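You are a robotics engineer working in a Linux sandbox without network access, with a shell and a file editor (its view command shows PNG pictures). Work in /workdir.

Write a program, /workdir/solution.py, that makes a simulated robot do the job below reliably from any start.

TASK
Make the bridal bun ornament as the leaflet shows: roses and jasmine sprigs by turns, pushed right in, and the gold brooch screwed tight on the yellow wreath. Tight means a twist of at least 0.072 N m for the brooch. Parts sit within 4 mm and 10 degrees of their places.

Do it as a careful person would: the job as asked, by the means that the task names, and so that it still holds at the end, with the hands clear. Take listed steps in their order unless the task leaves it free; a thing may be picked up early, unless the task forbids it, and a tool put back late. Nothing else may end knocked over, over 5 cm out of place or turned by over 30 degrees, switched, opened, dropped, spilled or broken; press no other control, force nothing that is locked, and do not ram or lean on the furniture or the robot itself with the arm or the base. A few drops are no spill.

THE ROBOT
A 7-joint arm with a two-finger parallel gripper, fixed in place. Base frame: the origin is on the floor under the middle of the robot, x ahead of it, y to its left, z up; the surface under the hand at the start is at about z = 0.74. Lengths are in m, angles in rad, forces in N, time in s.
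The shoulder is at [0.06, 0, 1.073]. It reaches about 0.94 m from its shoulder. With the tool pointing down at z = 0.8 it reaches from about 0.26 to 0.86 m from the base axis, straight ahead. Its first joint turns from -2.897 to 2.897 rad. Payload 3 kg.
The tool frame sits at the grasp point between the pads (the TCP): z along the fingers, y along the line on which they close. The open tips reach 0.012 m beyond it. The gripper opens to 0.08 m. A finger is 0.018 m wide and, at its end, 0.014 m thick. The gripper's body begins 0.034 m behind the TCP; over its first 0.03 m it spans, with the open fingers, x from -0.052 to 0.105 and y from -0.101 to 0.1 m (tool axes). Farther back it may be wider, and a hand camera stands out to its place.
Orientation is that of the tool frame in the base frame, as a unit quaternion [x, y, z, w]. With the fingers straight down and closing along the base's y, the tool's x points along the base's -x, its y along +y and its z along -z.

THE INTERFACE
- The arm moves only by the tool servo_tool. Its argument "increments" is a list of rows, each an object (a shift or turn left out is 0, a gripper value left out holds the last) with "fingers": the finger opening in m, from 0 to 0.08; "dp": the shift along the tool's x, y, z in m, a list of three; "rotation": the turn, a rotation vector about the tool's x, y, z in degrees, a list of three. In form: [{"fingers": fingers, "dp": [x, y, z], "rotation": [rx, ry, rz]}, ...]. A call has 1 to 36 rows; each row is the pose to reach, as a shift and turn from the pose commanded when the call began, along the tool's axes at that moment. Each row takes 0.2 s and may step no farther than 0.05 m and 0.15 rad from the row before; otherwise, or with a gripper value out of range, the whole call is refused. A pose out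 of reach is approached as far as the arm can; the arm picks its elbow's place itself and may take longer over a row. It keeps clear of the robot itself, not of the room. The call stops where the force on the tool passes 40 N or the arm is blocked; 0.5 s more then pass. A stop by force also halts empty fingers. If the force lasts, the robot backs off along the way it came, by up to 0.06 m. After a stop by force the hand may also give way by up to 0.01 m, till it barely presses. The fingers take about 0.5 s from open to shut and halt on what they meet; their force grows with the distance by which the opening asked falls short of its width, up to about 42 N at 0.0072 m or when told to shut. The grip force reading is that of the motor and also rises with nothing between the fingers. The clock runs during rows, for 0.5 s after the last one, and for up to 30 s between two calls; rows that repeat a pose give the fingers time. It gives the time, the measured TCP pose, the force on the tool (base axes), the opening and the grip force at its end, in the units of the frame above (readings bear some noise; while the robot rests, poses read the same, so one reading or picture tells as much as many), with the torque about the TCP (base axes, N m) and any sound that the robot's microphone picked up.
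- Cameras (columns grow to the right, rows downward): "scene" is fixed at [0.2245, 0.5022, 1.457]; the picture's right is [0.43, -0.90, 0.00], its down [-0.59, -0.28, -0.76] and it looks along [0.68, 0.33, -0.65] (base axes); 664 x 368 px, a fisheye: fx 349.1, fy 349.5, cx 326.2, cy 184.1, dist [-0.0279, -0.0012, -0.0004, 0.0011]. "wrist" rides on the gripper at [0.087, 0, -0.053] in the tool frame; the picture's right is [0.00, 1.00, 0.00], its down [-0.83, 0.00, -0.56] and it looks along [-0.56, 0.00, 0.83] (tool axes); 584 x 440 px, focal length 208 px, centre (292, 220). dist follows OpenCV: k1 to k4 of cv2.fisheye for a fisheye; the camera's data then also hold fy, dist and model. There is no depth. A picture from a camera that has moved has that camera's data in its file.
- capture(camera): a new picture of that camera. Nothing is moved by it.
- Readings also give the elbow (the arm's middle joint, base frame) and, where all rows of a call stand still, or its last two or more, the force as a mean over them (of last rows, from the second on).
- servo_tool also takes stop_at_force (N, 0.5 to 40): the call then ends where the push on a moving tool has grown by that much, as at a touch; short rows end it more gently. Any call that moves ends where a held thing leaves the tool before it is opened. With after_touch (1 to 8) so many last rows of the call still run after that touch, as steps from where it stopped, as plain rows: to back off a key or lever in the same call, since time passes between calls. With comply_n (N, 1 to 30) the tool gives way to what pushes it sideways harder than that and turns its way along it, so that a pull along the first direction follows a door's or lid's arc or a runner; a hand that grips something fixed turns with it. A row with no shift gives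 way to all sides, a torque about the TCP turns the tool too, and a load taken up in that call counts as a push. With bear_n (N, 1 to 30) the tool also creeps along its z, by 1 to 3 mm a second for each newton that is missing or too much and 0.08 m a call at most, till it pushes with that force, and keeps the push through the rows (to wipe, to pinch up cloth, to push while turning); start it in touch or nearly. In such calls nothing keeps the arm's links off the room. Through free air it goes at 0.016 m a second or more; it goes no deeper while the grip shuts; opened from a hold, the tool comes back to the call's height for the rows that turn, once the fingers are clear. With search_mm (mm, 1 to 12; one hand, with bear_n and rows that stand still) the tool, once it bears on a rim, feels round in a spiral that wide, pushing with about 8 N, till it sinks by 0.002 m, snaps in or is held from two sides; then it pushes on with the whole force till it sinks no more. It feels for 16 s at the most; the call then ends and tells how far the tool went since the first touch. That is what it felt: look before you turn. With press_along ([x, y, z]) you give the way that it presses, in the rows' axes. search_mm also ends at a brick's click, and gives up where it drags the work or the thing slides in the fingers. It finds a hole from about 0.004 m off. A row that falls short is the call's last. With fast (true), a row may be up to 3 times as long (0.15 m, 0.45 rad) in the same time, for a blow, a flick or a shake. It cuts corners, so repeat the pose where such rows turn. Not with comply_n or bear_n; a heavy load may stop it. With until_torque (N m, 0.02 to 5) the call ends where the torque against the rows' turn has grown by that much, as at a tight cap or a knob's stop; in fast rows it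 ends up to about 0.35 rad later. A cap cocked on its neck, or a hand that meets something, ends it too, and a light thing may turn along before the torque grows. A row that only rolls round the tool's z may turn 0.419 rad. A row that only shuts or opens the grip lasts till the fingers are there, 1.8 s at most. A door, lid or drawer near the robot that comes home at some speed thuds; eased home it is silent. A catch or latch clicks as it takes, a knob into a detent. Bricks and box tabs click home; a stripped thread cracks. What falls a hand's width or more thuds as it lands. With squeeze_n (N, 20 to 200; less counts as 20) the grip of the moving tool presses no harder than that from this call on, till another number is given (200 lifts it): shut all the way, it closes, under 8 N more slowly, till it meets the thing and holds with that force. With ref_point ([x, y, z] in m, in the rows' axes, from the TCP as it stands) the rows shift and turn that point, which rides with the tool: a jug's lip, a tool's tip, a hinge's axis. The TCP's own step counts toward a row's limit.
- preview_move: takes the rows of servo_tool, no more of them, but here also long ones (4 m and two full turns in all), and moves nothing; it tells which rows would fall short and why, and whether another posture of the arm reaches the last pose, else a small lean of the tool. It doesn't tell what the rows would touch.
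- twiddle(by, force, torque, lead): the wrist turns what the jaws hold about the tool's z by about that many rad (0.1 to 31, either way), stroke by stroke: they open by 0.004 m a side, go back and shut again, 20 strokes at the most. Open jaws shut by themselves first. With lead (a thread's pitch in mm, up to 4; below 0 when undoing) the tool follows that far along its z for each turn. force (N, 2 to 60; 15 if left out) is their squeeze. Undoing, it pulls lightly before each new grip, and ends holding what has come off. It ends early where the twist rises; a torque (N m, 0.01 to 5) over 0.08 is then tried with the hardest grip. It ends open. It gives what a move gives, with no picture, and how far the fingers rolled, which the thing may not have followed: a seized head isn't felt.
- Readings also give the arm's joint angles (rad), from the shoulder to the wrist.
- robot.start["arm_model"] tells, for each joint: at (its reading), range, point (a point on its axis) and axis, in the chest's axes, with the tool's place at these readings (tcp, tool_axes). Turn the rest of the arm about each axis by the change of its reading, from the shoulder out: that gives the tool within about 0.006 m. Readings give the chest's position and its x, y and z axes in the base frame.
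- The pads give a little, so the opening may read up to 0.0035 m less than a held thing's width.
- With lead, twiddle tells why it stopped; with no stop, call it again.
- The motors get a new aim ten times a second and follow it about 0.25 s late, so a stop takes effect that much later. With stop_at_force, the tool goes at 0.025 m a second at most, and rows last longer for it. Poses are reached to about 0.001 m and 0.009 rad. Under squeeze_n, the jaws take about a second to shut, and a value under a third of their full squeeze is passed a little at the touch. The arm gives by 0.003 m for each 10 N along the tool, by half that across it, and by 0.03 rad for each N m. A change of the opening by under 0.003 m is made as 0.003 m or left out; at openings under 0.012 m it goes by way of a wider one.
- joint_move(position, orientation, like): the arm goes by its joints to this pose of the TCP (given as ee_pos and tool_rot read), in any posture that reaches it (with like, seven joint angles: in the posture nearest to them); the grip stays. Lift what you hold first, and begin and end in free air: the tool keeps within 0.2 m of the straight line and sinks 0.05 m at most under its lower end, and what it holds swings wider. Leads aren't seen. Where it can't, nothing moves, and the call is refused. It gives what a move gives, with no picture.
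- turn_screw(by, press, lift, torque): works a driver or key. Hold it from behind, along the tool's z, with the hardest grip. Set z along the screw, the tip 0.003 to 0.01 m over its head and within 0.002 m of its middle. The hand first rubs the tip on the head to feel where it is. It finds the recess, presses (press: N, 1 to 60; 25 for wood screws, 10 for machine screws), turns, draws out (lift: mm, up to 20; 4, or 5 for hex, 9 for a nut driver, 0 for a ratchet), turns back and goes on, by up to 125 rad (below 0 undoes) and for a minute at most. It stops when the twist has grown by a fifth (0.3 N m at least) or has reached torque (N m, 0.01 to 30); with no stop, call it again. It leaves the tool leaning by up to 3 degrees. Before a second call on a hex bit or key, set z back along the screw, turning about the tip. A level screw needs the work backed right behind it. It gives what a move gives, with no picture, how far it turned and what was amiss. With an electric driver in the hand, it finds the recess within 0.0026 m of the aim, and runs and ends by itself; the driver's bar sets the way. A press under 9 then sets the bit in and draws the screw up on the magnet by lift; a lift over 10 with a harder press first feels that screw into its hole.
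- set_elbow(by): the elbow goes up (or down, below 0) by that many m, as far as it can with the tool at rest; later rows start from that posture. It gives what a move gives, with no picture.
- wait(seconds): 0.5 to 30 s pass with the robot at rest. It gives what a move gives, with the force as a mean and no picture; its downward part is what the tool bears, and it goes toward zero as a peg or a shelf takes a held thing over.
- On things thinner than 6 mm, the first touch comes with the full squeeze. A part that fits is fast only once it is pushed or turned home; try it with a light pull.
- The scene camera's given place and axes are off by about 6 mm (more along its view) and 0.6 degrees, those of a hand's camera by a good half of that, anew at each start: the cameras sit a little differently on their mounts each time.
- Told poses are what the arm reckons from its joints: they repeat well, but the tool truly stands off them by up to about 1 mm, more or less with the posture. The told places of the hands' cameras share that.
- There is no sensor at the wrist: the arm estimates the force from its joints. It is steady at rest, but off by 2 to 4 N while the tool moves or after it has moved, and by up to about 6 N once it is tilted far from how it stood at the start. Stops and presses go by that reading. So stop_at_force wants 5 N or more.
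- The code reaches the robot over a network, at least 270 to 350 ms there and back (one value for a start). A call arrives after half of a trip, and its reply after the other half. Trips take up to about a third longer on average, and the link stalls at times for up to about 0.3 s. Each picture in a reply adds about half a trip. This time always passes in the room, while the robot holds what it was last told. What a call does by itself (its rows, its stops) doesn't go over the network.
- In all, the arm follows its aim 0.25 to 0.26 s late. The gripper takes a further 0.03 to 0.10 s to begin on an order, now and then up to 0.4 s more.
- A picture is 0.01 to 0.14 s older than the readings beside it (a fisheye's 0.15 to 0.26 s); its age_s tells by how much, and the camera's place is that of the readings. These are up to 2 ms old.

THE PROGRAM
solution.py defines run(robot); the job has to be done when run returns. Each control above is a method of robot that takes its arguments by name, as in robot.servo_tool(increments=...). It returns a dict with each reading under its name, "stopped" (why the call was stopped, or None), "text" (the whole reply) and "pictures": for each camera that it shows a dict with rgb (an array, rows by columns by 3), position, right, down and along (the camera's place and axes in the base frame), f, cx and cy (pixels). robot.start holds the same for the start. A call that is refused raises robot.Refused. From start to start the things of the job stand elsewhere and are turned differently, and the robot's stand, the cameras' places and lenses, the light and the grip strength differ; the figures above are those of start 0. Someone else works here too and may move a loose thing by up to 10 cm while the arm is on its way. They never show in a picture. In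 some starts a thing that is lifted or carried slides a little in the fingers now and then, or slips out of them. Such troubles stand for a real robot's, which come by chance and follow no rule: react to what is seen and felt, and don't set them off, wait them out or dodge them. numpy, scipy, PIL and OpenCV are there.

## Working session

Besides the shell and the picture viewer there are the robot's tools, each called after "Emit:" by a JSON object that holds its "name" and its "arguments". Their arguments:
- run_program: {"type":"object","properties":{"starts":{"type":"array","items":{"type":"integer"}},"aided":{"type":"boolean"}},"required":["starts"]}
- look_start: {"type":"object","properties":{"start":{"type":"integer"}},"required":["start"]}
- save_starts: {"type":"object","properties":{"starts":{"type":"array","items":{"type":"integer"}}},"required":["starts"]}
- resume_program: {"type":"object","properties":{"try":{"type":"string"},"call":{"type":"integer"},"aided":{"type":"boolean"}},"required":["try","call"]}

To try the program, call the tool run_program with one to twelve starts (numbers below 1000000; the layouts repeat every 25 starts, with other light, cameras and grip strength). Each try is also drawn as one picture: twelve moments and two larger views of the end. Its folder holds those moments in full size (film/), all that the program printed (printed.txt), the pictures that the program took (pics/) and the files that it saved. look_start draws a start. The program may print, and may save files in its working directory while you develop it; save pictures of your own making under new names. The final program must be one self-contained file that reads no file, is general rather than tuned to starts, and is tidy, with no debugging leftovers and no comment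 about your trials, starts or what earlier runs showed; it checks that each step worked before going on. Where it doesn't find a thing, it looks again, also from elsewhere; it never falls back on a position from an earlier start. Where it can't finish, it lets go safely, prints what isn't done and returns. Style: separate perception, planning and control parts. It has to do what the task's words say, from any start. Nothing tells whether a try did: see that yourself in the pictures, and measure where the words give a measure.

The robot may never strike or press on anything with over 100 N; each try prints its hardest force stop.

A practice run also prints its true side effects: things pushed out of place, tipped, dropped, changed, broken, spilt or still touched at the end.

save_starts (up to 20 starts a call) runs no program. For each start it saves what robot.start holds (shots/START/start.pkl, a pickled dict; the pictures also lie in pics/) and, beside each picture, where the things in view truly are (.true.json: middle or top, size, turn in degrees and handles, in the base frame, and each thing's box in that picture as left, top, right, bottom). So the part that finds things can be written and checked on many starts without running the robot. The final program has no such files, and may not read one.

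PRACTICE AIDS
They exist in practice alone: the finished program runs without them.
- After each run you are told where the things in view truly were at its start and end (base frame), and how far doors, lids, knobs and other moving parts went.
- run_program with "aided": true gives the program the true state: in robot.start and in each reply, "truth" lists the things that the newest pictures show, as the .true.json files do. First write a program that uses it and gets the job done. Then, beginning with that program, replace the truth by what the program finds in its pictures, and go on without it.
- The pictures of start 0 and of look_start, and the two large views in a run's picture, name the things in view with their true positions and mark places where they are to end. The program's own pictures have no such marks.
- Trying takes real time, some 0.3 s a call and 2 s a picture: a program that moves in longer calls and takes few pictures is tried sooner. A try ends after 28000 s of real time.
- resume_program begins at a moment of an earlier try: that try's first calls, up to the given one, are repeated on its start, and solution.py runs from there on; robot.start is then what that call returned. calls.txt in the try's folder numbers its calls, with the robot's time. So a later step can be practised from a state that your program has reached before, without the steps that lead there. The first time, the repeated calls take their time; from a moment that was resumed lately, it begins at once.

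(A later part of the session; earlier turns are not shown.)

```bash
cd /workdir && cat src/00_head.py src/03_const.py src/05_geom.py src/06_hand.py src/10_view.py
```

```text
"""Makes the bridal bun ornament: five roses and five jasmine sprigs by turns in the
bun's eyelets, then the wreath on the post, then the brooch screwed down on it.

The file has four parts: geometry, perception (wrist camera only), planning and control.
"""
from contextlib import suppress
from dataclasses import dataclass, field, replace
from functools import cached_property, lru_cache, partial
from itertools import product

import cv2
import numpy as np
from scipy import ndimage
from scipy.optimize import least_squares
from scipy.spatial import KDTree
from scipy.spatial.distance import cdist
from scipy.spatial.transform import Rotation

# =============================================================================
# The parts' measures (m). The board frame lies in the middle of the board's top face,
# x along the board and y away from the robot. A pin's places count along its axis from
# the middle of the head, towards the bloom.
# =============================================================================

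TABLE_Z = 0.74
BOARD_HALF = np.array([0.32, 0.115])
BOARD_THICK = 0.012

HOLDERS = np.array([(side * x, y, 0.026) for side in (-1, 1) for x, y in
                    ((0.135, -0.075), (0.135, 0.0), (0.135, 0.075), (0.2, -0.04), (0.2, 0.04))])
HOLDER_RADIUS, HOLDER_BORE = 0.009, 0.0024
STANDS = np.array([(-0.275, 0.0, 0.008), (0.27, 0.0, 0.008)])

BUN_ON_BOARD = np.array([0.0, 0.01, 0.0])
EYELET_RING, EYELET_HEIGHT, EYELET_RIM = 0.0448, 0.0567, 0.00575
EYELET_LEAN = np.radians(25.0)
PLATE_HEIGHT, PLATE_RADIUS, POST_HEIGHT = 0.063, 0.011, 0.082

LEAFLET_WIDTH, LEAFLET_LENGTH, LEAFLET_LEAN = 0.42, 0.282, np.radians(20.0)

HEAD_RADIUS, HEAD_TOP, CALYX_FOOT, PIN_TIP = 0.0135, 0.01, -0.018, -0.042
PIN_KINDS, SEATED_HEIGHT = ("rose", "jasmine"), 0.018

# The seats of each kind, in the leaflet's order: the eyelets by their numbers, then the post.
SEATS = {"rose": (0, 2, 4, 6, 8), "jasmine": (1, 3, 5, 7, 9), "wreath": ("wreath",), "brooch": ("brooch",)}
SEATED_TOPS = {"wreath": 0.075, "brooch": 0.092}

# The convex pieces of each kind of pin: their tint and outline as (place, radius).
STALK = (("stalk", ((PIN_TIP, 0.0005), (-0.04, 0.0013), (-0.037, 0.002), (CALYX_FOOT, 0.002))),
         ("stalk", ((CALYX_FOOT, 0.005), (-0.013, 0.0056))),
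         ("stalk", ((-0.013, 0.0056), (-0.009, 0.0072))))
OUTLINES = {
    "rose": STALK + (("red", ((-0.009, 0.007), (-0.0065, 0.01), (-0.003, 0.0122),
                              (0.005, 0.0135), (0.008, 0.0103), (HEAD_TOP, 0.0068))),),
    "jasmine": STALK + (("white", ((-0.0055, 0.0078), (-0.0038, 0.0108), (0.0005, 0.013),
                                   (0.003, 0.0118), (0.0085, 0.0066), (0.0102, 0.0015))),),
}

# Rings of balls that fill each kind of part: (place, the ring's radius, the balls' radius, count).
PIN_BULK = ((0.0, 0.0038, 0.0102, 6), (-0.014, 0.0, 0.0065, 1), (-0.022, 0.0, 0.003, 1),
            (-0.028, 0.0, 0.003, 1), (-0.034, 0.0, 0.003, 1), (-0.04, 0.0, 0.002, 1))
BULK = {"rose": PIN_BULK, "jasmine": PIN_BULK,
        "wreath": ((-0.008, 0.023, 0.0065, 16), (-0.008, 0.013, 0.005, 10), (-0.005, 0.004, 0.006, 6)),
        "brooch": ((-0.009, 0.007, 0.0105, 8),)}

# The wreath's and the brooch's face as rings of colour: (weight, tint, inner and outer radius),
# and the round edges on their tops: (radius, colour weights that make the inside the brighter).
FACES = {"wreath": ((1.5, "yellow", 0.018, 0.026), (-1.5, "yellow", 0.0, 0.012),
                    (0.5, "white", 0.004, 0.009)),
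         "brooch": ((0.8, "red", 0.0, 0.006), (0.9, "white", 0.009, 0.014))}
TOP_EDGES = {"wreath": ((0.009, (0.3, 0.3, 0.3)), (0.0033, (-0.3, -0.3, -0.3))),
             "brooch": ((0.008, (0.5, -1.0, 0.0)),)}

# Their skins, for when they lie anyhow: the outline as (place, radius) from the middle of the top round
# to the middle of the underside, with the tint up to each point. The wreath's two sides are alike.
SKINS = {"wreath": ((0.0, 0.009, "white"), (-0.001, 0.017, "green"), (0.0, 0.022, "yellow"),
                    (-0.002, 0.0275, "yellow"), (-0.0095, 0.0275, "yellow"), (-0.0115, 0.022, "yellow"),
                    (-0.0105, 0.017, "yellow"), (-0.0115, 0.009, "green"), (-0.0115, 0.0, "white")),
         "brooch": ((0.001, 0.004, "red"), (0.0, 0.008, "red"), (0.0, 0.0125, "white"), (-0.0035, 0.015, "white"),
                    (-0.008, 0.0155, "gold"), (-0.013, 0.0155, "gold"), (-0.017, 0.0155, "gold"),
                    (-0.017, 0.012, "gold"), (-0.017, 0.007, "gold"), (-0.017, 0.0, "gold"))}

# The height of the brooch's middle as it lies on its face, on its side and on its back.
BROOCH_RESTS = (0.009, 0.0158, 0.0085)
# =============================================================================
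# Geometry
# =============================================================================

UP = np.array([0.0, 0.0, 1.0])
TOOL_DOWN = np.diag([-1.0, 1.0, -1.0])


def norm(v):
    return np.linalg.norm(v, axis=-1)


def unit(v):
    v = np.asarray(v, float)
    return v / np.maximum(norm(v), 1e-12)[..., None]


def turn(rotvec):
    return Rotation.from_rotvec(rotvec).as_matrix()


def rotvec_of(matrix):
    return Rotation.from_matrix(matrix).as_rotvec()


def angle_between(a, b):
    return np.arccos(np.clip(np.sum(unit(a) * unit(b), axis=-1), -1.0, 1.0))


def wrap(angle):
    return (angle + np.pi) % (2 * np.pi) - np.pi


def heading(angle):
    angle = np.asarray(angle, float)
    return np.stack([np.cos(angle), np.sin(angle), np.zeros_like(angle)], axis=-1)


def grid_of(*values):
    """All combinations of the values, as one array for each."""
    return np.reshape(np.meshgrid(*values), (len(values), -1))


def across(axis):
    """Two unit vectors square to an axis, the first of them level."""
    side = np.cross(UP, axis)
    side = unit(side) if norm(side) > 1e-6 else np.array([1.0, 0.0, 0.0])
    return side, np.cross(axis, side)


def frame(rotation, position):
    rotation, position = np.asarray(rotation, float), np.asarray(position, float)
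    pose = np.zeros(np.broadcast_shapes(rotation.shape[:-2], position.shape[:-1]) + (4, 4))
    pose[..., :3, :3], pose[..., :3, 3], pose[..., 3, 3] = rotation, position, 1.0
    return pose


def shifted(pose, shift):
    return frame(pose[..., :3, :3], pose[..., :3, 3] + shift)


def carry(pose, points):
    """Points given in a frame, expressed outside it."""
    return np.asarray(points, float) @ pose[:3, :3].T + pose[:3, 3]


def local(pose, points):
    """Points given outside a frame, expressed in it."""
    return (np.asarray(points, float) - pose[:3, 3]) @ pose[:3, :3]


def line(start, end, step):
    """The poses on the straight way to a pose, at most `step` apart, the start left out."""
    shift, swing = end[:3, 3] - start[:3, 3], rotvec_of(end[:3, :3] @ start[:3, :3].T)
    count = int(max(norm(shift), norm(swing) / 3) / step) + 1
    shares = np.arange(1, count + 1)[:, None] / count
    return frame(turn(shares * swing) @ start[:3, :3], start[:3, 3] + shares * shift)


def tool_rotation(yaw, lean=(0.0, 0.0, 0.0)):
    """The tool with its camera facing along `yaw` and its fingers swung towards the level
    vector `lean` by that vector's length."""
    return turn(np.cross(lean, UP)) @ turn(np.multiply.outer(yaw, UP)) @ TOOL_DOWN


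def yaw_and_lean(rotation):
    fingers = rotation[..., :, 2]
    lean = unit(fingers * [1.0, 1.0, 0.0]) * angle_between(fingers, -UP)[..., None]
    upright = turn(-np.cross(lean, UP)) @ rotation @ TOOL_DOWN
    return np.arctan2(upright[..., 1, 0], upright[..., 0, 0]), lean


CAMERA_ON_TOOL = np.array([0.087, 0.0, -0.053])
FINGERTIP, PALM, WIDE_OPEN = 0.0124, -0.034, 0.08
FINGER_BOXES, SIGHT_BOXES = 6, 7


def hand_boxes(opening):
    """The hand as boxes in the tool frame (low corners, high corners): the two finger
    tips, the rest of the fingers, the body, what is mounted on it, and the flange."""
    gap = opening / 2
    finger = [((-0.009, gap, -0.006), (0.009, gap + 0.015, FINGERTIP)),
              ((-0.01, gap + 0.003, -0.013), (0.01, gap + 0.021, -0.005)),
              ((-0.0105, gap + 0.003, -0.034), (0.0105, gap + 0.0265, -0.013))]
    boxes = []
    for low, high in finger:
        boxes += [(low, high), ((low[0], -high[1], low[2]), (high[0], -low[1], high[2]))]
    boxes += [((-0.02, -0.103, -0.108), (0.02, 0.102, -0.034)),
              ((-0.03, -0.09, -0.11), (0.03, 0.09, -0.06)),
              ((-0.052, -0.017, -0.082), (-0.02, 0.017, -0.044)),
              ((0.073, -0.017, -0.085), (0.097, 0.017, -0.049)),
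              ((0.097, -0.017, -0.085), (0.109, 0.017, -0.055)),
              ((0.02, -0.008, -0.1), (0.08, 0.008, -0.066)),
              ((-0.045, -0.093, -0.156), (0.045, 0.1, -0.108))]
    boxes = np.array(boxes)
    return boxes[:, 0], boxes[:, 1]


# =============================================================================
# Perception
# =============================================================================

class Camera:
    """What is learnt of the wrist camera in a run and shared by all its views: how far it
    truly sits off its told place, and how it renders the table and the board."""

    def __init__(self):
        self.correction = np.eye(4)
        self.wood = np.array([190.0, 140.0, 80.0])
        self.blue = np.array([15.0, 105.0, 200.0])

    def learn_colours(self, view, board):
        grid = np.stack(np.meshgrid(np.linspace(-1, 1, 40), np.linspace(-1, 1, 20), [0.0]), -1)
        grid = grid.reshape(-1, 3)
        rim = grid[np.abs(grid).max(1) == 1] * [*(BOARD_HALF + 0.04), 0] - BOARD_THICK * UP
        self.wood = np.median(view.sample(carry(board, rim)), 0)
        self.blue = np.median(view.sample(carry(board, grid * [*BOARD_HALF, 0])), 0)

    def unclipped(self, rgb):
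        """The picture with the red restored where brightly lit wood has run out of it."""
        red, green, blue = np.moveaxis(rgb, -1, 0)
        wooden = (red > 242) & (np.abs(blue / (green + 1) - self.wood[2] / self.wood[1]) < 0.16)
        red = np.where(wooden, np.maximum(red, green * self.wood[0] / self.wood[1]), red)
        return np.stack([red, green, blue], -1)

    def tints(self, rgb):
        """How green, red, white, yellow and wooden each pixel is, from 0 to 1; how like a stalk
        (green, or else a thin dark line) and how like gold, which mirrors the board and the light."""
        level = np.median(rgb[is_blue(rgb), 2]) / self.blue[2] if is_blue(rgb).sum() > 5000 else 1.0
        rgb = self.unclipped(rgb) / np.clip(level, 0.6, 1.5)
        off_plane = np.cross(self.blue, self.wood)
        off_plane /= off_plane[1]
        unmix = np.linalg.pinv(np.array([self.wood, self.blue]))
        wood, blue = np.moveaxis(rgb @ unmix, -1, 0)
        rgb = rgb * 140.0 / self.wood[1]
        excess = rgb @ off_plane
        r, g, b = np.moveaxis(rgb, -1, 0)
        grey = np.minimum(wood, blue / 0.5)
        tints = {"green": excess / (0.2 * g + 16) * ramp(g / (r + 1), 0.85, 1.0),
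                 "red": ramp((r - 1.9 * g + 25) / (r + g + 20), 0.1, 0.55) * ramp(
                     (r + 25) / (b + 5), 1.2, 1.8),
                 "white": ramp(grey, 0.12, 0.45) * ramp(blue / (np.abs(wood) + 0.02), 0.14, 0.3),
                 "yellow": ramp(excess, 8, 25) * ramp(r / (g + 1), 0.95, 1.1),
                 "wood": ramp(wood, 0.1, 0.2) * ramp(-np.abs(blue) / (np.abs(wood) + 0.02), -0.2, -0.12)
                 * ramp(-np.abs(excess), -18, -12)}
        round_it = cv2.morphologyEx(np.float32(r + b), cv2.MORPH_CLOSE, np.ones((5, 5)))
        thin = ramp(1 - (r + b + 20) / (round_it + 20), 0.15, 0.5) * (1 - tints["white"])
        tints["stalk"] = np.maximum(tints["green"], 0.6 * thin)
        tints["gold"] = np.maximum(ramp(excess / (g + 20), 0.04, 0.11) * (0.6 + 0.4 * (r > 0.95 * g)),
                                   0.6 * tints["white"])
        return {name: np.clip(tint, 0, 1).astype(np.float32) for name, tint in tints.items()}


def ramp(value, low, high):
    return np.clip((value - low) / (high - low), 0.0, 1.0)


class View:
    """A picture of the wrist camera with the means to measure in it."""

    def __init__(self, picture, camera, tool, opening):
        self.rgb = np.asarray(picture["rgb"], np.float32)
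        axes = np.column_stack([picture["right"], picture["down"], picture["along"]])
        self.told = frame(Rotation.from_matrix(axes).as_matrix(), picture["position"])
        self.focal = float(picture["f"])
        self.middle = np.array([picture["cx"], picture["cy"]]) - 0.5
        self.camera, self.tool, self.opening = camera, tool, opening
        self.backdrop = None

    @property
    def pose(self):
        return self.told @ self.camera.correction

    @cached_property
    def tints(self):
        return self.camera.tints(self.rgb)

    @property
    def eye(self):
        return self.pose[:3, 3]

    def project(self, points):
        inner = local(self.pose, points)
        return self.middle + self.focal * inner[..., :2] / np.maximum(inner[..., 2:], 1e-3)

    def rays(self, pixels):
        flat = (np.asarray(pixels, float) - self.middle) / self.focal
        return unit(np.concatenate([flat, np.ones_like(flat[..., :1])], -1)) @ self.pose[:3, :3].T

    def on_level(self, pixels, height):
        """Where the pixels' rays meet a level plane."""
        rays, eye = self.rays(pixels), self.eye
        return eye + rays * (height - eye[2]) / np.minimum(rays[..., 2:], -1e-3)

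    def at_pixels(self, pixels, image=None):
        image = self.rgb if image is None else image
        where = [pixels[..., 1], pixels[..., 0]]
        if image.ndim == 2:
            return ndimage.map_coordinates(image, where, order=1, mode="nearest")
        return np.stack([self.at_pixels(pixels, image[..., k]) for k in range(image.shape[2])], -1)

    def sample(self, points, image=None):
        return self.at_pixels(self.project(points), image)

    def shows(self, points):
        """Which points fall in the picture and are not behind the hand."""
        pixels = self.project(points)
        inside = np.all((pixels > 3) & (pixels < np.array(self.rgb.shape[1::-1]) - 4), axis=-1)
        eye = local(self.tool, self.eye)
        return inside & ~hand_hides(eye, local(self.tool, points), self.opening)


class PinchedView(View):
    """A view for measuring a soft part that the fingers narrow to a share of its width."""

    def __init__(self, view, share):
        vars(self).update(vars(view))
        self.share, self.opening = share, view.opening / share

    def project(self, points):
        return super().project(carry(self.tool, local(self.tool, points) * [1.0, self.share, 1.0]))


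def hand_hides(eye, points, opening):
    """Which points (tool frame) the fingers or the gripper's body hide from the camera."""
    low, high = hand_boxes(opening)
    way = (points - eye)[..., None, :]
    way = np.where(np.abs(way) < 1e-9, 1e-9, way)
    first = (low[:SIGHT_BOXES] - 0.001 - eye) / way
    second = (high[:SIGHT_BOXES] + 0.001 - eye) / way
    enter, leave = np.minimum(first, second).max(-1), np.maximum(first, second).min(-1)
    return np.any((enter < leave) & (enter < 1.0) & (leave > 0.0), axis=-1)


def is_blue(rgb):
    red, green, blue = np.moveaxis(rgb, -1, 0)
    return (blue > 1.9 * red + 8) & (blue > 1.15 * green) & (green > red)


def find_board(view):
    """The board's frame and whether all of it shows; (None, False) if none of it does."""
    mask = cv2.morphologyEx(is_blue(view.rgb).astype(np.uint8), cv2.MORPH_OPEN, np.ones((3, 3)))
    count, labels, stats, _ = cv2.connectedComponentsWithStats(mask)
    top = TABLE_Z + BOARD_THICK
    for label in sorted(range(1, count), key=lambda k: -stats[k, cv2.CC_STAT_AREA])[:3]:
        points = view.on_level(np.argwhere(labels == label)[:, ::-1], top)
        corners = cv2.boxPoints(cv2.minAreaRect(np.float32(points[:, :2] * 1000))) / 1000
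        long_side, short_side = sorted(np.diff(corners[:3], axis=0), key=lambda s: -norm(s))
        size, middle = norm(np.array([long_side, short_side])), corners.mean(0)
        if len(points) < 400 or norm(middle) > 1.2 or np.any(size > 2 * BOARD_HALF + 0.2):
            continue
        yaw = np.arctan2(long_side[1], long_side[0])
        if heading(yaw + np.pi / 2)[:2] @ middle < 0:
            yaw += np.pi
        whole = np.all(np.abs(size - 2 * BOARD_HALF) < 0.03)
        return frame(turn(yaw * UP), [*middle, top]), bool(whole)
    return None, False


def find_circle(view, centre, normal, radius, reach, contrast):
    """The middle of a round edge near `centre`, in the circle's plane, or None.
    `contrast` weighs the colours so that the inside is brighter than the outside."""
    first, second = across(normal)
    angles = np.linspace(0, 2 * np.pi, 32, endpoint=False)
    spokes = np.column_stack([np.cos(angles), np.sin(angles)])
    plane = np.array([first, second])
    if not view.shows(centre + radius * spokes @ plane).all():
        return None
    if angle_between(view.eye - centre, normal) > np.radians(60):
        return None
    step = 0.00025
    half = int((radius + reach + 0.003) / step)
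    grid = np.stack(np.meshgrid(*[np.arange(-half, half + 1) * step] * 2, indexing="ij"), -1)
    patch = ndimage.gaussian_filter(view.sample(centre + grid @ plane) @ np.array(contrast), 1.2)
    slope = np.stack(np.gradient(patch), -1)
    soft = slope / np.sqrt(norm(slope)[..., None] + 0.5)
    span = int(reach / step)
    votes = np.zeros((2 * span + 1, 2 * span + 1))
    for spoke in spokes:
        i, j = np.round(half - span + spoke * radius / step).astype(int)
        votes -= soft[i:i + 2 * span + 1, j:j + 2 * span + 1] @ spoke
    middle = (np.array(np.unravel_index(votes.argmax(), votes.shape)) - span) * step
    radii = radius + np.linspace(-0.0015, 0.0015, 31)
    design = np.column_stack([spokes, np.ones(len(spokes))])
    for _ in range(2):
        where = (middle + radii[None, :, None] * spokes[:, None]) / step + half
        fall = -sum(spokes[:, k:k + 1] * ndimage.map_coordinates(
            slope[..., k], [where[..., 0], where[..., 1]], order=1) for k in (0, 1))
        peak = np.maximum(fall - 0.6 * fall.max(1, keepdims=True), 0) + 1e-9
        edges = peak @ radii / peak.sum(1)
        good = fall.max(1) > 0.6
        for limit in (0.0008, 0.0005, 0.0005):
            if good.sum() < 20:
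                return None
            fit = np.linalg.lstsq(design[good], edges[good], rcond=None)[0]
            good = (fall.max(1) > 0.6) & (np.abs(design @ fit - edges) < limit)
        middle = middle + fit[:2]
    if abs(fit[2] - radius) > 0.0008:
        return None
    return centre + middle @ plane


def eyelets():
    """The eyelets' mouths and outward axes in the bun's frame."""
    outward = heading(np.arange(10) * np.pi / 5)
    return (outward * EYELET_RING + UP * EYELET_HEIGHT,
            outward * np.sin(EYELET_LEAN) + UP * np.cos(EYELET_LEAN))


def bun_marks(view, bun, reach, taken=()):
    """Sightings (view, point in the bun's frame, pixel) of the eyelets and the plate, as far as
    their seats are not taken."""
    circles = dict(enumerate(zip(*eyelets(), [EYELET_RIM] * 10)), wreath=(PLATE_HEIGHT * UP, UP, PLATE_RADIUS))
    marks = []
    for seat, (middle, axis, radius) in circles.items():
        if seat not in taken and norm(view.eye - bun[:3, 3]) < 0.32:
            seen = find_circle(view, carry(bun, middle), bun[:3, :3] @ axis, radius, reach, (0.7, 0.3, 0.0))
            if seen is not None:
                marks.append((view, middle, view.project(seen)))
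    return marks


def holder_marks(view, board, reach):
    """Sightings (view, point in the board's frame, pixel) of the holders' bores."""
    marks = []
    for top in HOLDERS:
        if norm(carry(board, top) - view.eye) < 0.33:
            seen = find_circle(view, carry(board, top), UP, HOLDER_BORE, reach, (-0.6, -0.4, 0.0))
            if seen is not None:
                marks.append((view, top, view.project(seen)))
    return marks


def nudged(pose, change):
    """A level frame shifted along its own axes and turned about the vertical."""
    return pose @ frame(turn(change[3] * UP), change[:3])


def mark_errors(marks, pose):
    return np.ravel([view.project(carry(pose, point)) - pixel for view, point, pixel in marks])


def refit(pose, sight, least):
    """A level frame placed anew by the marks that `sight(frame, reach)` finds; None unless
    the least number of them agree."""
    for reach in (0.01, 0.002):
        marks = sight(pose, reach)
        if len(marks) < least:
            return None
        pose = nudged(pose, least_squares(
            lambda x: np.append(mark_errors(marks, nudged(pose, x)), x / [0.02, 0.02, 0.0002, 0.1]),
            np.zeros(4), loss="cauchy", x_scale=0.001).x)
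    return pose if np.median(np.abs(mark_errors(marks, pose))) < 0.8 else None


def calibrate(camera, views, board, bun):
    """Finds the camera's mounting error, and with it the frames of the board and the bun,
    from the holders and eyelets as seen from several sides. None if they don't agree."""
    change = np.zeros(14)
    slack = np.array([0.01] * 3 + [0.015] * 3 + [0.05, 0.05, 0.002, 0.05] * 2)

    def apply(x):
        camera.correction = frame(turn(x[3:6]), x[:3])
        return nudged(board, x[6:10]), nudged(bun, x[10:])

    def errors(x):
        new_board, new_bun = apply(x)
        return np.concatenate([mark_errors(bores, new_board), mark_errors(mouths, new_bun),
                               x / slack])

    for reach, scale in ((0.012, 1.5), (0.003, 0.5)):
        new_board, new_bun = apply(change)
        bores = [mark for view in views for mark in holder_marks(view, new_board, reach)]
        mouths = [mark for view in views for mark in bun_marks(view, new_bun, reach)]
        if len(bores) < 12 or len(mouths) < 20:
            return None
        change = least_squares(errors, change, loss="cauchy", f_scale=scale, x_scale=0.001).x
    return apply(change) if np.median(np.abs(errors(change))) < 0.5 else None
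```

```bash
cd /workdir && sed -n 1,380p src/12_scene.py
```

```text
@dataclass(eq=False)
class Part:
    """A loose part: the middle of what is gripped, and its axis towards its show side."""
    kind: str
    centre: np.ndarray
    axis: np.ndarray

    def at(self, place):
        return self.centre + np.multiply.outer(place, self.axis)

    def raised(self, by):
        return Part(self.kind, self.at(by), self.axis)

    def height_over(self, other):
        return float((self.centre - other.centre) @ other.axis)

    def moved(self, pose):
        return Part(self.kind, carry(pose, self.centre), pose[:3, :3] @ self.axis)

    @cached_property
    def balls(self):
        """Balls (x, y, z, radius) that fill the part."""
        plane = np.array([*across(self.axis), self.axis])
        return np.array([[*(self.at(place) + spread * spoke), radius]
                         for place, spread, radius, count in BULK[self.kind]
                         for spoke in heading(np.arange(count) * 2 * np.pi / count) @ plane])


@dataclass
class Bench:
    """What stays put: the frames of the board and the bun, the table's left, right and front
    edges in the board's frame, the frame at the middle of the leaflet's foot, and the spots
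    where other things lie."""
    board: np.ndarray
    bun: np.ndarray
    edges: tuple = (-0.45, 0.45, -0.2)
    leaflet: np.ndarray = None
    clutter: np.ndarray = field(default_factory=lambda: np.zeros((0, 3)))

    @cached_property
    def fixtures(self):
        """Balls that fill the bun, the holders and the stands of the wreath and the brooch."""
        stands = [[*spot, 0.009] for spot in carry(self.board, STANDS)]
        return np.vstack([bun_balls(self.bun), holder_balls(self.board), stands])

    def floor_at(self, points):
        """The height of the board or the table under the points."""
        on_board = np.all(np.abs(local(self.board, points)[..., :2]) < BOARD_HALF, axis=-1)
        return self.board[2, 3] - BOARD_THICK * ~on_board

    def is_open(self, points, inset=-0.01):
        """Which points lie over the table, off the leaflet and off other things."""
        x, y, _ = np.moveaxis(local(self.board, points), -1, 0)
        free = (x > self.edges[0] + inset) & (x < self.edges[1] - inset) & (y > self.edges[2] + inset)
        along, behind, _ = np.moveaxis(local(self.leaflet, points), -1, 0)
        free &= (np.abs(along) > LEAFLET_WIDTH / 2) | (behind < 0.002)
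        if len(self.clutter):
            free &= KDTree(self.clutter[:, :2]).query(points[..., :2])[0] > 0.026
        return free


CELL, SWING_ARM, UPRIGHT = 0.0025, 0.03, np.cos(np.radians(16.0))
TABLE_LEVELS, BUN_LEVELS = (-0.002, 0.012, 0.026, 0.042), (0.06, 0.075, 0.09)


def table_grid(board, height):
    """A level grid of points over the board and the table round it, indexed by x and y."""
    x, y = np.arange(-0.65, 0.65, CELL), np.arange(-0.3, 0.34, CELL)
    return carry(board, np.stack(np.meshgrid(x, y, [height], indexing="ij"), -1)[:, :, 0])


def seen_from_above(view, grid):
    coarse = view.shows(grid[::2, ::2]) & (angle_between(view.eye - grid[::2, ::2], UP) < 1.0)
    return np.kron(coarse, np.ones((2, 2)))[:grid.shape[0], :grid.shape[1]]


def disc(radius, cell=CELL):
    span = np.arange(-int(radius / cell), int(radius / cell) + 1) * cell
    return (np.hypot(*np.meshgrid(span, span)) <= radius).astype(np.uint8)


def largest_patch(mask):
    labels, count = ndimage.label(mask)
    return labels == 1 + np.argmax(np.bincount(labels.ravel())[1:]) if count else mask


def large_patches(mask, area):
    labels, _ = ndimage.label(mask)
    return (labels > 0) & (np.bincount(labels.ravel())[labels] * CELL ** 2 > area)


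def find_leaflet(flat, paper):
    """The leaflet's frame from the near edge of the paper; `flat` is the grid of the mask
    `paper` in the board's frame, and so is the result. None if no such edge shows."""
    paper = cv2.morphologyEx(np.uint8(paper & (flat[..., 1] > BOARD_HALF[1] + 0.008)),
                             cv2.MORPH_CLOSE, disc(0.005))
    paper = large_patches(paper, 0.002)
    columns = np.flatnonzero(paper.any(1))
    edge = flat[columns, paper[columns].argmax(1)]
    if len(edge) * CELL < LEAFLET_WIDTH / 2:
        return None
    best = None
    for yaw in np.radians(np.arange(-30, 30.1, 0.5)):
        depth = edge @ heading(yaw + np.pi / 2)
        close = np.abs(depth[:, None] - depth) < 0.003
        on_line = close[close.sum(1).argmax()]
        if best is None or on_line.sum() > best.sum():
            best = on_line
    foot = edge[best]
    if len(foot) * CELL < LEAFLET_WIDTH / 2:
        return None
    slope, offset = np.polyfit(foot[:, 0], foot[:, 1], 1)
    half = LEAFLET_WIDTH / 2 / np.hypot(1, slope)
    covered = np.sum(np.abs(foot[:, 0] - flat[:, :1, 0]) < half + CELL, axis=1)
    x = flat[covered == covered.max(), 0, 0].mean()
    return frame(turn(np.arctan(slope) * UP), [x, offset + slope * x - CELL, -BOARD_THICK])


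def assumed_leaflet(board):
    """Where to fear the leaflet while it hasn't been seen: right behind the board."""
    return board @ frame(np.eye(3), [0.0, BOARD_HALF[1] + 0.02, -BOARD_THICK])


def behind_leaflet(eye, points, leaflet, margin):
    eye, points = local(leaflet, eye), local(leaflet, points)
    facing = np.array([0.0, np.cos(LEAFLET_LEAN), -np.sin(LEAFLET_LEAN)])
    depth, eye_depth = points @ facing + margin, eye @ facing + margin
    share = -eye_depth / np.maximum(depth - eye_depth, 1e-6)
    along = eye[0] + share * (points[..., 0] - eye[0])
    return (depth > 0) & (np.abs(along) < LEAFLET_WIDTH / 2 + 2 * margin)


def survey_bench(views, board, bun):
    """Maps the table's edges, the leaflet and whatever else lies on the table."""
    grid = table_grid(board, -BOARD_THICK)
    flat = local(board, grid)
    seen = np.array([seen_from_above(view, grid) for view in views])

    def shown(tint):
        shades = [view.sample(grid, view.tints[tint]) for view in views]
        return (seen * shades).sum(0) / np.maximum(seen.sum(0), 1)

    wood, paper = shown("wood"), shown("white")
    on_board = np.all(np.abs(flat[..., :2]) < BOARD_HALF + 0.02, axis=-1)
    table = largest_patch(cv2.morphologyEx(np.uint8((wood > 0.4) | on_board), cv2.MORPH_OPEN,
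                                           disc(0.008)) > 0)
    xs = flat[table.sum(1) * CELL > 0.1, 0, 0]
    ys = flat[0, table.sum(0) * CELL > 0.4, 1]
    leaflet = find_leaflet(flat, (paper > 0.6) & (np.abs(flat[..., 0]) < BOARD_HALF[0] + 0.05))
    bench = Bench(board, bun, (xs[0], xs[-1], ys[0]),
                  assumed_leaflet(board) if leaflet is None else board @ leaflet)
    seen = seen * [~behind_leaflet(view.eye, grid, bench.leaflet, 0.006) for view in views]
    foreign = (shown("wood") < 0.3) & seen.any(0) & ~on_board & bench.is_open(grid)
    large = large_patches(cv2.morphologyEx(np.uint8(foreign), cv2.MORPH_OPEN, disc(0.008)), 0.005)
    bench.clutter = grid[::8, ::8][large[::8, ::8]]
    return bench


def bun_balls(bun):
    """Balls (x, y, z, radius) that fill the bun, its base and its post."""
    def ring(count, spread, height, radius):
        centres = heading(np.arange(count) * 2 * np.pi / count) * spread + height * UP
        return np.column_stack([carry(bun, centres), np.full(count, radius)])
    return np.vstack([ring(20, 0.028, 0.028, 0.034), ring(1, 0.0, 0.014, 0.05),
                      ring(28, 0.06, 0.004, 0.009)]
                     + [ring(1, 0.0, POST_HEIGHT - drop, 0.003) for drop in (0.002, 0.007, 0.012)])


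def holder_balls(board):
    """Balls that fill the holders."""
    sides = heading(np.arange(6) * np.pi / 3) * 0.006 - 0.003 * UP
    one = np.vstack([np.column_stack([sides, np.full(6, 0.004)]),
                     [[0, 0, -0.01, 0.0095], [0, 0, -0.02, 0.0095]]])
    return np.vstack([one + [*top, 0.0] for top in carry(board, HOLDERS)])


def behind_balls(eye, points, balls):
    """Which points one of the balls hides from the eye."""
    ways = points - eye
    lengths = norm(ways)[..., None]
    offsets = balls[:, :3] - eye
    along = np.minimum((ways / lengths) @ offsets.T, lengths)
    reach = 2 * along * ((ways / lengths) @ offsets.T) - along ** 2
    return np.any((np.sum(offsets ** 2, 1) - reach < balls[:, 3] ** 2) & (along > 0), axis=-1)


def in_sight(view, points, bench, others):
    """Which points neither the hand, the bun, the holders nor the other parts hide."""
    balls = np.vstack([bench.fixtures, *(part.balls for part in others)])
    middle = points.reshape(-1, 3).mean(0)
    spread = norm(points - middle).max()
    near = norm(np.cross(balls[:, :3] - view.eye, unit(middle - view.eye))) < spread + balls[:, 3]
    return view.shows(points) & ~behind_balls(view.eye, points, balls[near])


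def plain_backdrop(view, bench):
    """The mask of pixels that look at bare table or board, where a part would stand out."""
    if view.backdrop is None:
        rows, columns = view.rgb.shape[:2]
        pixels = np.stack(np.meshgrid(np.arange(0, columns, 2), np.arange(0, rows, 2)), -1) + 0.5
        ground = view.on_level(pixels, bench.board[2, 3] - BOARD_THICK)
        plain = (bench.is_open(ground, 0.003) & view.shows(ground)
                 & ~behind_leaflet(view.eye, ground, bench.leaflet, 0.002))
        view.backdrop = cv2.resize(np.float32(plain), (columns, rows))
    return view.backdrop


def ring_mean(image, inner, outer, cell=CELL):
    kernel = np.float32(disc(outer, cell))
    if inner > 0:
        hole = disc(inner, cell)
        kernel -= np.pad(hole, (len(kernel) - len(hole)) // 2)
    return cv2.filter2D(np.float32(image), -1, kernel / kernel.sum())


def find_bun(views, board, rotation, taken=()):
    """The bun's frame, roughly: where a large round thing hides the board, and turned from
    the given rotation so that the most eyelets show."""
    grid = table_grid(board, 0.02)
    seen = np.array([seen_from_above(view, grid) for view in views])
    hidden = (seen * [~is_blue(view.sample(grid)) for view in views]).sum(0) / np.maximum(seen.sum(0), 1)
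    score = ring_mean(hidden, 0.0, 0.06) - ring_mean(hidden, 0.07, 0.085)
    score[np.any(np.abs(local(board, grid)[..., :2]) > BOARD_HALF - 0.03, axis=-1)] = -1.0
    spot = grid[np.unravel_index(score.argmax(), score.shape)] - 0.02 * UP
    return max((frame(rotation @ turn(yaw * UP), spot) for yaw in np.radians([0, -9, 9, 18])),
               key=lambda bun: sum(len(bun_marks(view, bun, 0.005, taken)) for view in views))


def fit_blooms(views, bun, pins):
    """The frame near `bun` in which the heads of the pins that are seated in it best meet their
    colours; None if they don't."""
    spokes = heading(np.arange(12) * np.pi / 6)[:, :2]
    spots = np.vstack([radius * spokes for radius in (0.004, 0.008, 0.011, 0.0155)])
    weights = np.repeat([0.2, 0.3, 0.5, -0.5], 12) / 12
    heads = [(view, view.tints[OUTLINES[pin.kind][-1][0]],
              local(bun, pin.centre + spots @ across(unit(view.eye - pin.centre))))
             for view in views for pin in pins if view.shows(pin.centre)]
    if len(heads) < 5:
        return None
    for shift, swing in ((0.015, 0.65), (0.004, 0.08), (0.001, 0.02)):
        x, y, yaw = grid_of(*[np.linspace(-shift, shift, 9)] * 2, np.linspace(-swing, swing, 17))
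        tries = bun @ frame(turn(np.outer(yaw, UP)), np.column_stack([x, y, 0 * x]))
        support = np.mean([view.sample(points @ tries[:, :3, :3].swapaxes(1, 2) + tries[:, None, :3, 3], tint) @ weights
                           for view, tint, points in heads], axis=0)
        bun = tries[np.argmax(support - 0.02 * np.abs(yaw))]
    return bun if support.max() > 0.45 else None


class Layers:
    """The views' tints laid over each other on a few levels above the board."""

    def __init__(self, views, bench, heights):
        self.bench, self.levels = bench, []
        for height in heights:
            grid = table_grid(bench.board, height)
            sums = {tint: np.zeros((2, *grid.shape[:2]), np.float32)
                    for tint in ("red", "white", "yellow", "green")}
            for view in views:
                pixels = np.float32(view.project(grid))
                weight = seen_from_above(view, grid) * unit(view.eye - grid)[..., 2] ** 4
                plain = weight * cv2.remap(plain_backdrop(view, bench), pixels, None, cv2.INTER_LINEAR)
                for tint, total in sums.items():
                    trust = weight if tint == "green" else plain
                    total += [trust * cv2.remap(view.tints[tint], pixels, None, cv2.INTER_LINEAR), trust]
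            self.levels.append((grid, sums))

    def peaks(self, pattern, least):
        """The spots where the views agree on a round pattern, best first, as (score, point).
        The pattern is a list of (weight, tint, inner radius, outer radius)."""
        found, kept = [], []
        for grid, sums in self.levels:
            score = sum(gain * ring_mean(sums[tint][0], inner, outer)
                        / np.maximum(ring_mean(sums[tint][1], inner, outer), 0.2)
                        for gain, tint, inner, outer in pattern)
            tops = np.argwhere((score == ndimage.maximum_filter(score, 7)) & (score > least))
            found += [(score[i, j], grid[i, j]) for i, j in tops]
        for score, point in sorted(found, key=lambda peak: -peak[0]):
            if self.bench.is_open(point) and all(norm((point - other)[:2]) > 0.016 for _, other in kept):
                kept.append((score, point))
        return kept


class Window:
    """A view's tints on a square round a point, to try many poses of a pin against."""
    CELL, HALF = 0.001, 60

    def __init__(self, view, bench, kind, point, others):
        self.eye, self.span = view.eye, norm(point - view.eye)
        self.axes = np.array([*across(unit(point - view.eye)), unit(point - view.eye)])
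        steps = np.arange(-self.HALF, self.HALF + 1) * self.CELL
        grid = point + np.stack(np.meshgrid(steps, steps, indexing="ij"), -1) @ self.axes[:2]
        clear = cv2.resize(np.float32(in_sight(view, grid[::3, ::3], bench, others)), grid.shape[:2])
        bloom, green, stalk = (view.sample(grid, view.tints[tint])
                               for tint in (OUTLINES[kind][-1][0], "green", "stalk"))
        plain = clear * view.sample(grid, plain_backdrop(view, bench))
        beyond = 0.7 * ring_mean(plain * bloom, 0.015, 0.019, self.CELL)
        self.head = ring_mean(clear * (bloom - 0.4), 0.0, 0.011, self.CELL) - beyond
        self.head_cover = ring_mean(clear * green, 0.0, 0.011, self.CELL)
        self.calyx = ring_mean(clear * (green - 0.3), 0.0, 0.005, self.CELL)
        stalk = clear * np.minimum(1.5 * stalk, 1.0)
        self.stem = (ndimage.gaussian_filter(stalk - 0.15 * clear, 1.0)
                     - ring_mean(stalk, 0.003, 0.005, self.CELL))

    def read(self, image, inner):
        cells = np.rint(inner[..., :2] / inner[..., 2:] * self.span / self.CELL).astype(int)
        cells = np.clip(cells + self.HALF, 0, 2 * self.HALF)
        return image[cells[..., 0], cells[..., 1]]

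    def support(self, centres, axes):
        """How well the tints bear out each pin."""
        places = np.array([-0.014, -0.023, -0.026, -0.029, -0.032, -0.035, -0.038, -0.04])
        centres, axes = (centres - self.eye) @ self.axes.T, axes @ self.axes.T
        stalks = axes[:, None] * places[:, None]
        shown = (stalks[..., 2] < 0) | (norm(stalks[..., :2]) > 0.0115)
        stem = np.mean(shown[:, 1:] * self.read(self.stem, centres[:, None] + stalks[:, 1:]), axis=1)
        calyx = shown[:, 0] * self.read(self.calyx, centres + stalks[:, 0])
        head = self.read(self.head, centres) + ramp(axes[:, 2], 0.3, 1) * self.read(self.head_cover, centres)
        return head + 0.6 * calyx + norm(axes[:, :2]) * stem


def guess_pin(views, bench, kind, point, place, others):
    """The pin that best bears out the views and has the given place on its axis near `point`."""
    windows = [Window(view, bench, kind, point, others) for view in views]
    chance = np.random.default_rng(0)
    points, axes = point[None], UP[None]
    for scatter, swing, kept in ((0.004, 100.0, 150), (0.003, 0.2, 60), (0.002, 0.1, 25), (0.001, 0.05, 1)):
        parents = chance.integers(len(points), size=3000)
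        points = points[parents] + chance.normal(0, scatter, (3000, 3))
        axes = unit(axes[parents] + chance.normal(0, swing, (3000, 3)))
        centres, tips = points - place * axes, points + (PIN_TIP - place) * axes
        sunk = (np.maximum(bench.floor_at(centres) + 0.007 - centres[:, 2], 0)
                + np.maximum(bench.floor_at(tips) - tips[:, 2], 0))
        support = np.average([window.support(centres, axes) for window in windows], axis=0,
                             weights=[1 / window.span for window in windows])
        best = np.argsort(np.minimum(20 * sunk, 0.08) - support)[:kept]
        points, axes = points[best], axes[best]
    return Part(kind, points[0] - place * axes[0], axes[0])


def outline_of(view, part):
    """Points on the part's outline as the view shows it: for each tint the points in
    space and the outward normals in the picture."""
    first, second = across(part.axis)
    angles = np.linspace(0, 2 * np.pi, 36, endpoint=False)
    spokes = np.outer(np.cos(angles), first) + np.outer(np.sin(angles), second)
    pieces = []
    for tint, profile in OUTLINES[part.kind]:
        cloud = np.vstack([part.at(place) + radius * spokes for place, radius in profile])
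        hull = cloud[cv2.convexHull(np.float32(view.project(cloud)), returnPoints=False).ravel()]
        corners = view.project(hull)
        sides = np.roll(corners, -1, 0) - corners
        normals = unit(sides[:, ::-1] * [1, -1])
        length = np.concatenate([[0.0], np.cumsum(norm(sides))])
        steps = np.arange(0.0, length[-1], 1.2)
        k = np.searchsorted(length, steps, side="right") - 1
        share = ((steps - length[k]) / norm(sides)[k])[:, None]
        pieces.append((tint, hull[k] + share * (np.roll(hull, -1, 0) - hull)[k], normals[k],
                       corners, normals))
    bloom_first = (view.eye - part.at(-0.009)) @ part.axis > 0
    outlines = []
    for index, (tint, points, normals, _, _) in enumerate(pieces):
        beyond = view.project(points) + normals
        keep = np.ones(len(points), bool)
        for other, (other_tint, _, _, corners, faces) in enumerate(pieces):
            if other != index and (other_tint == tint or (other > index) == bloom_first):
                keep &= np.max(beyond @ faces.T - np.sum(corners * faces, 1), axis=1) > 0.5
        outlines.append((tint, points[keep], normals[keep]))
    return outlines


def edge_offsets(view, tint, pixels, normals, reach):
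    """How far along each normal the tint truly ends (pixels), and how surely."""
    step, lag = 0.5, 3
    offsets = np.arange(-reach - lag * step, reach + (lag + 0.5) * step, step)
    where = pixels[:, None] + offsets[:, None] * normals[:, None]
    shade = view.at_pixels(where, view.tints[tint])
    change = norm(ndimage.gaussian_filter1d(view.at_pixels(where), 1.2, axis=1, order=1))
    fall = np.maximum(shade[:, :-2 * lag] - shade[:, 2 * lag:], 0)
    nearness = np.exp(-0.5 * (offsets[lag:-lag] / reach) ** 2)
    best = np.argmax(fall * np.sqrt(change[:, lag:-lag]) * nearness, axis=1)
```

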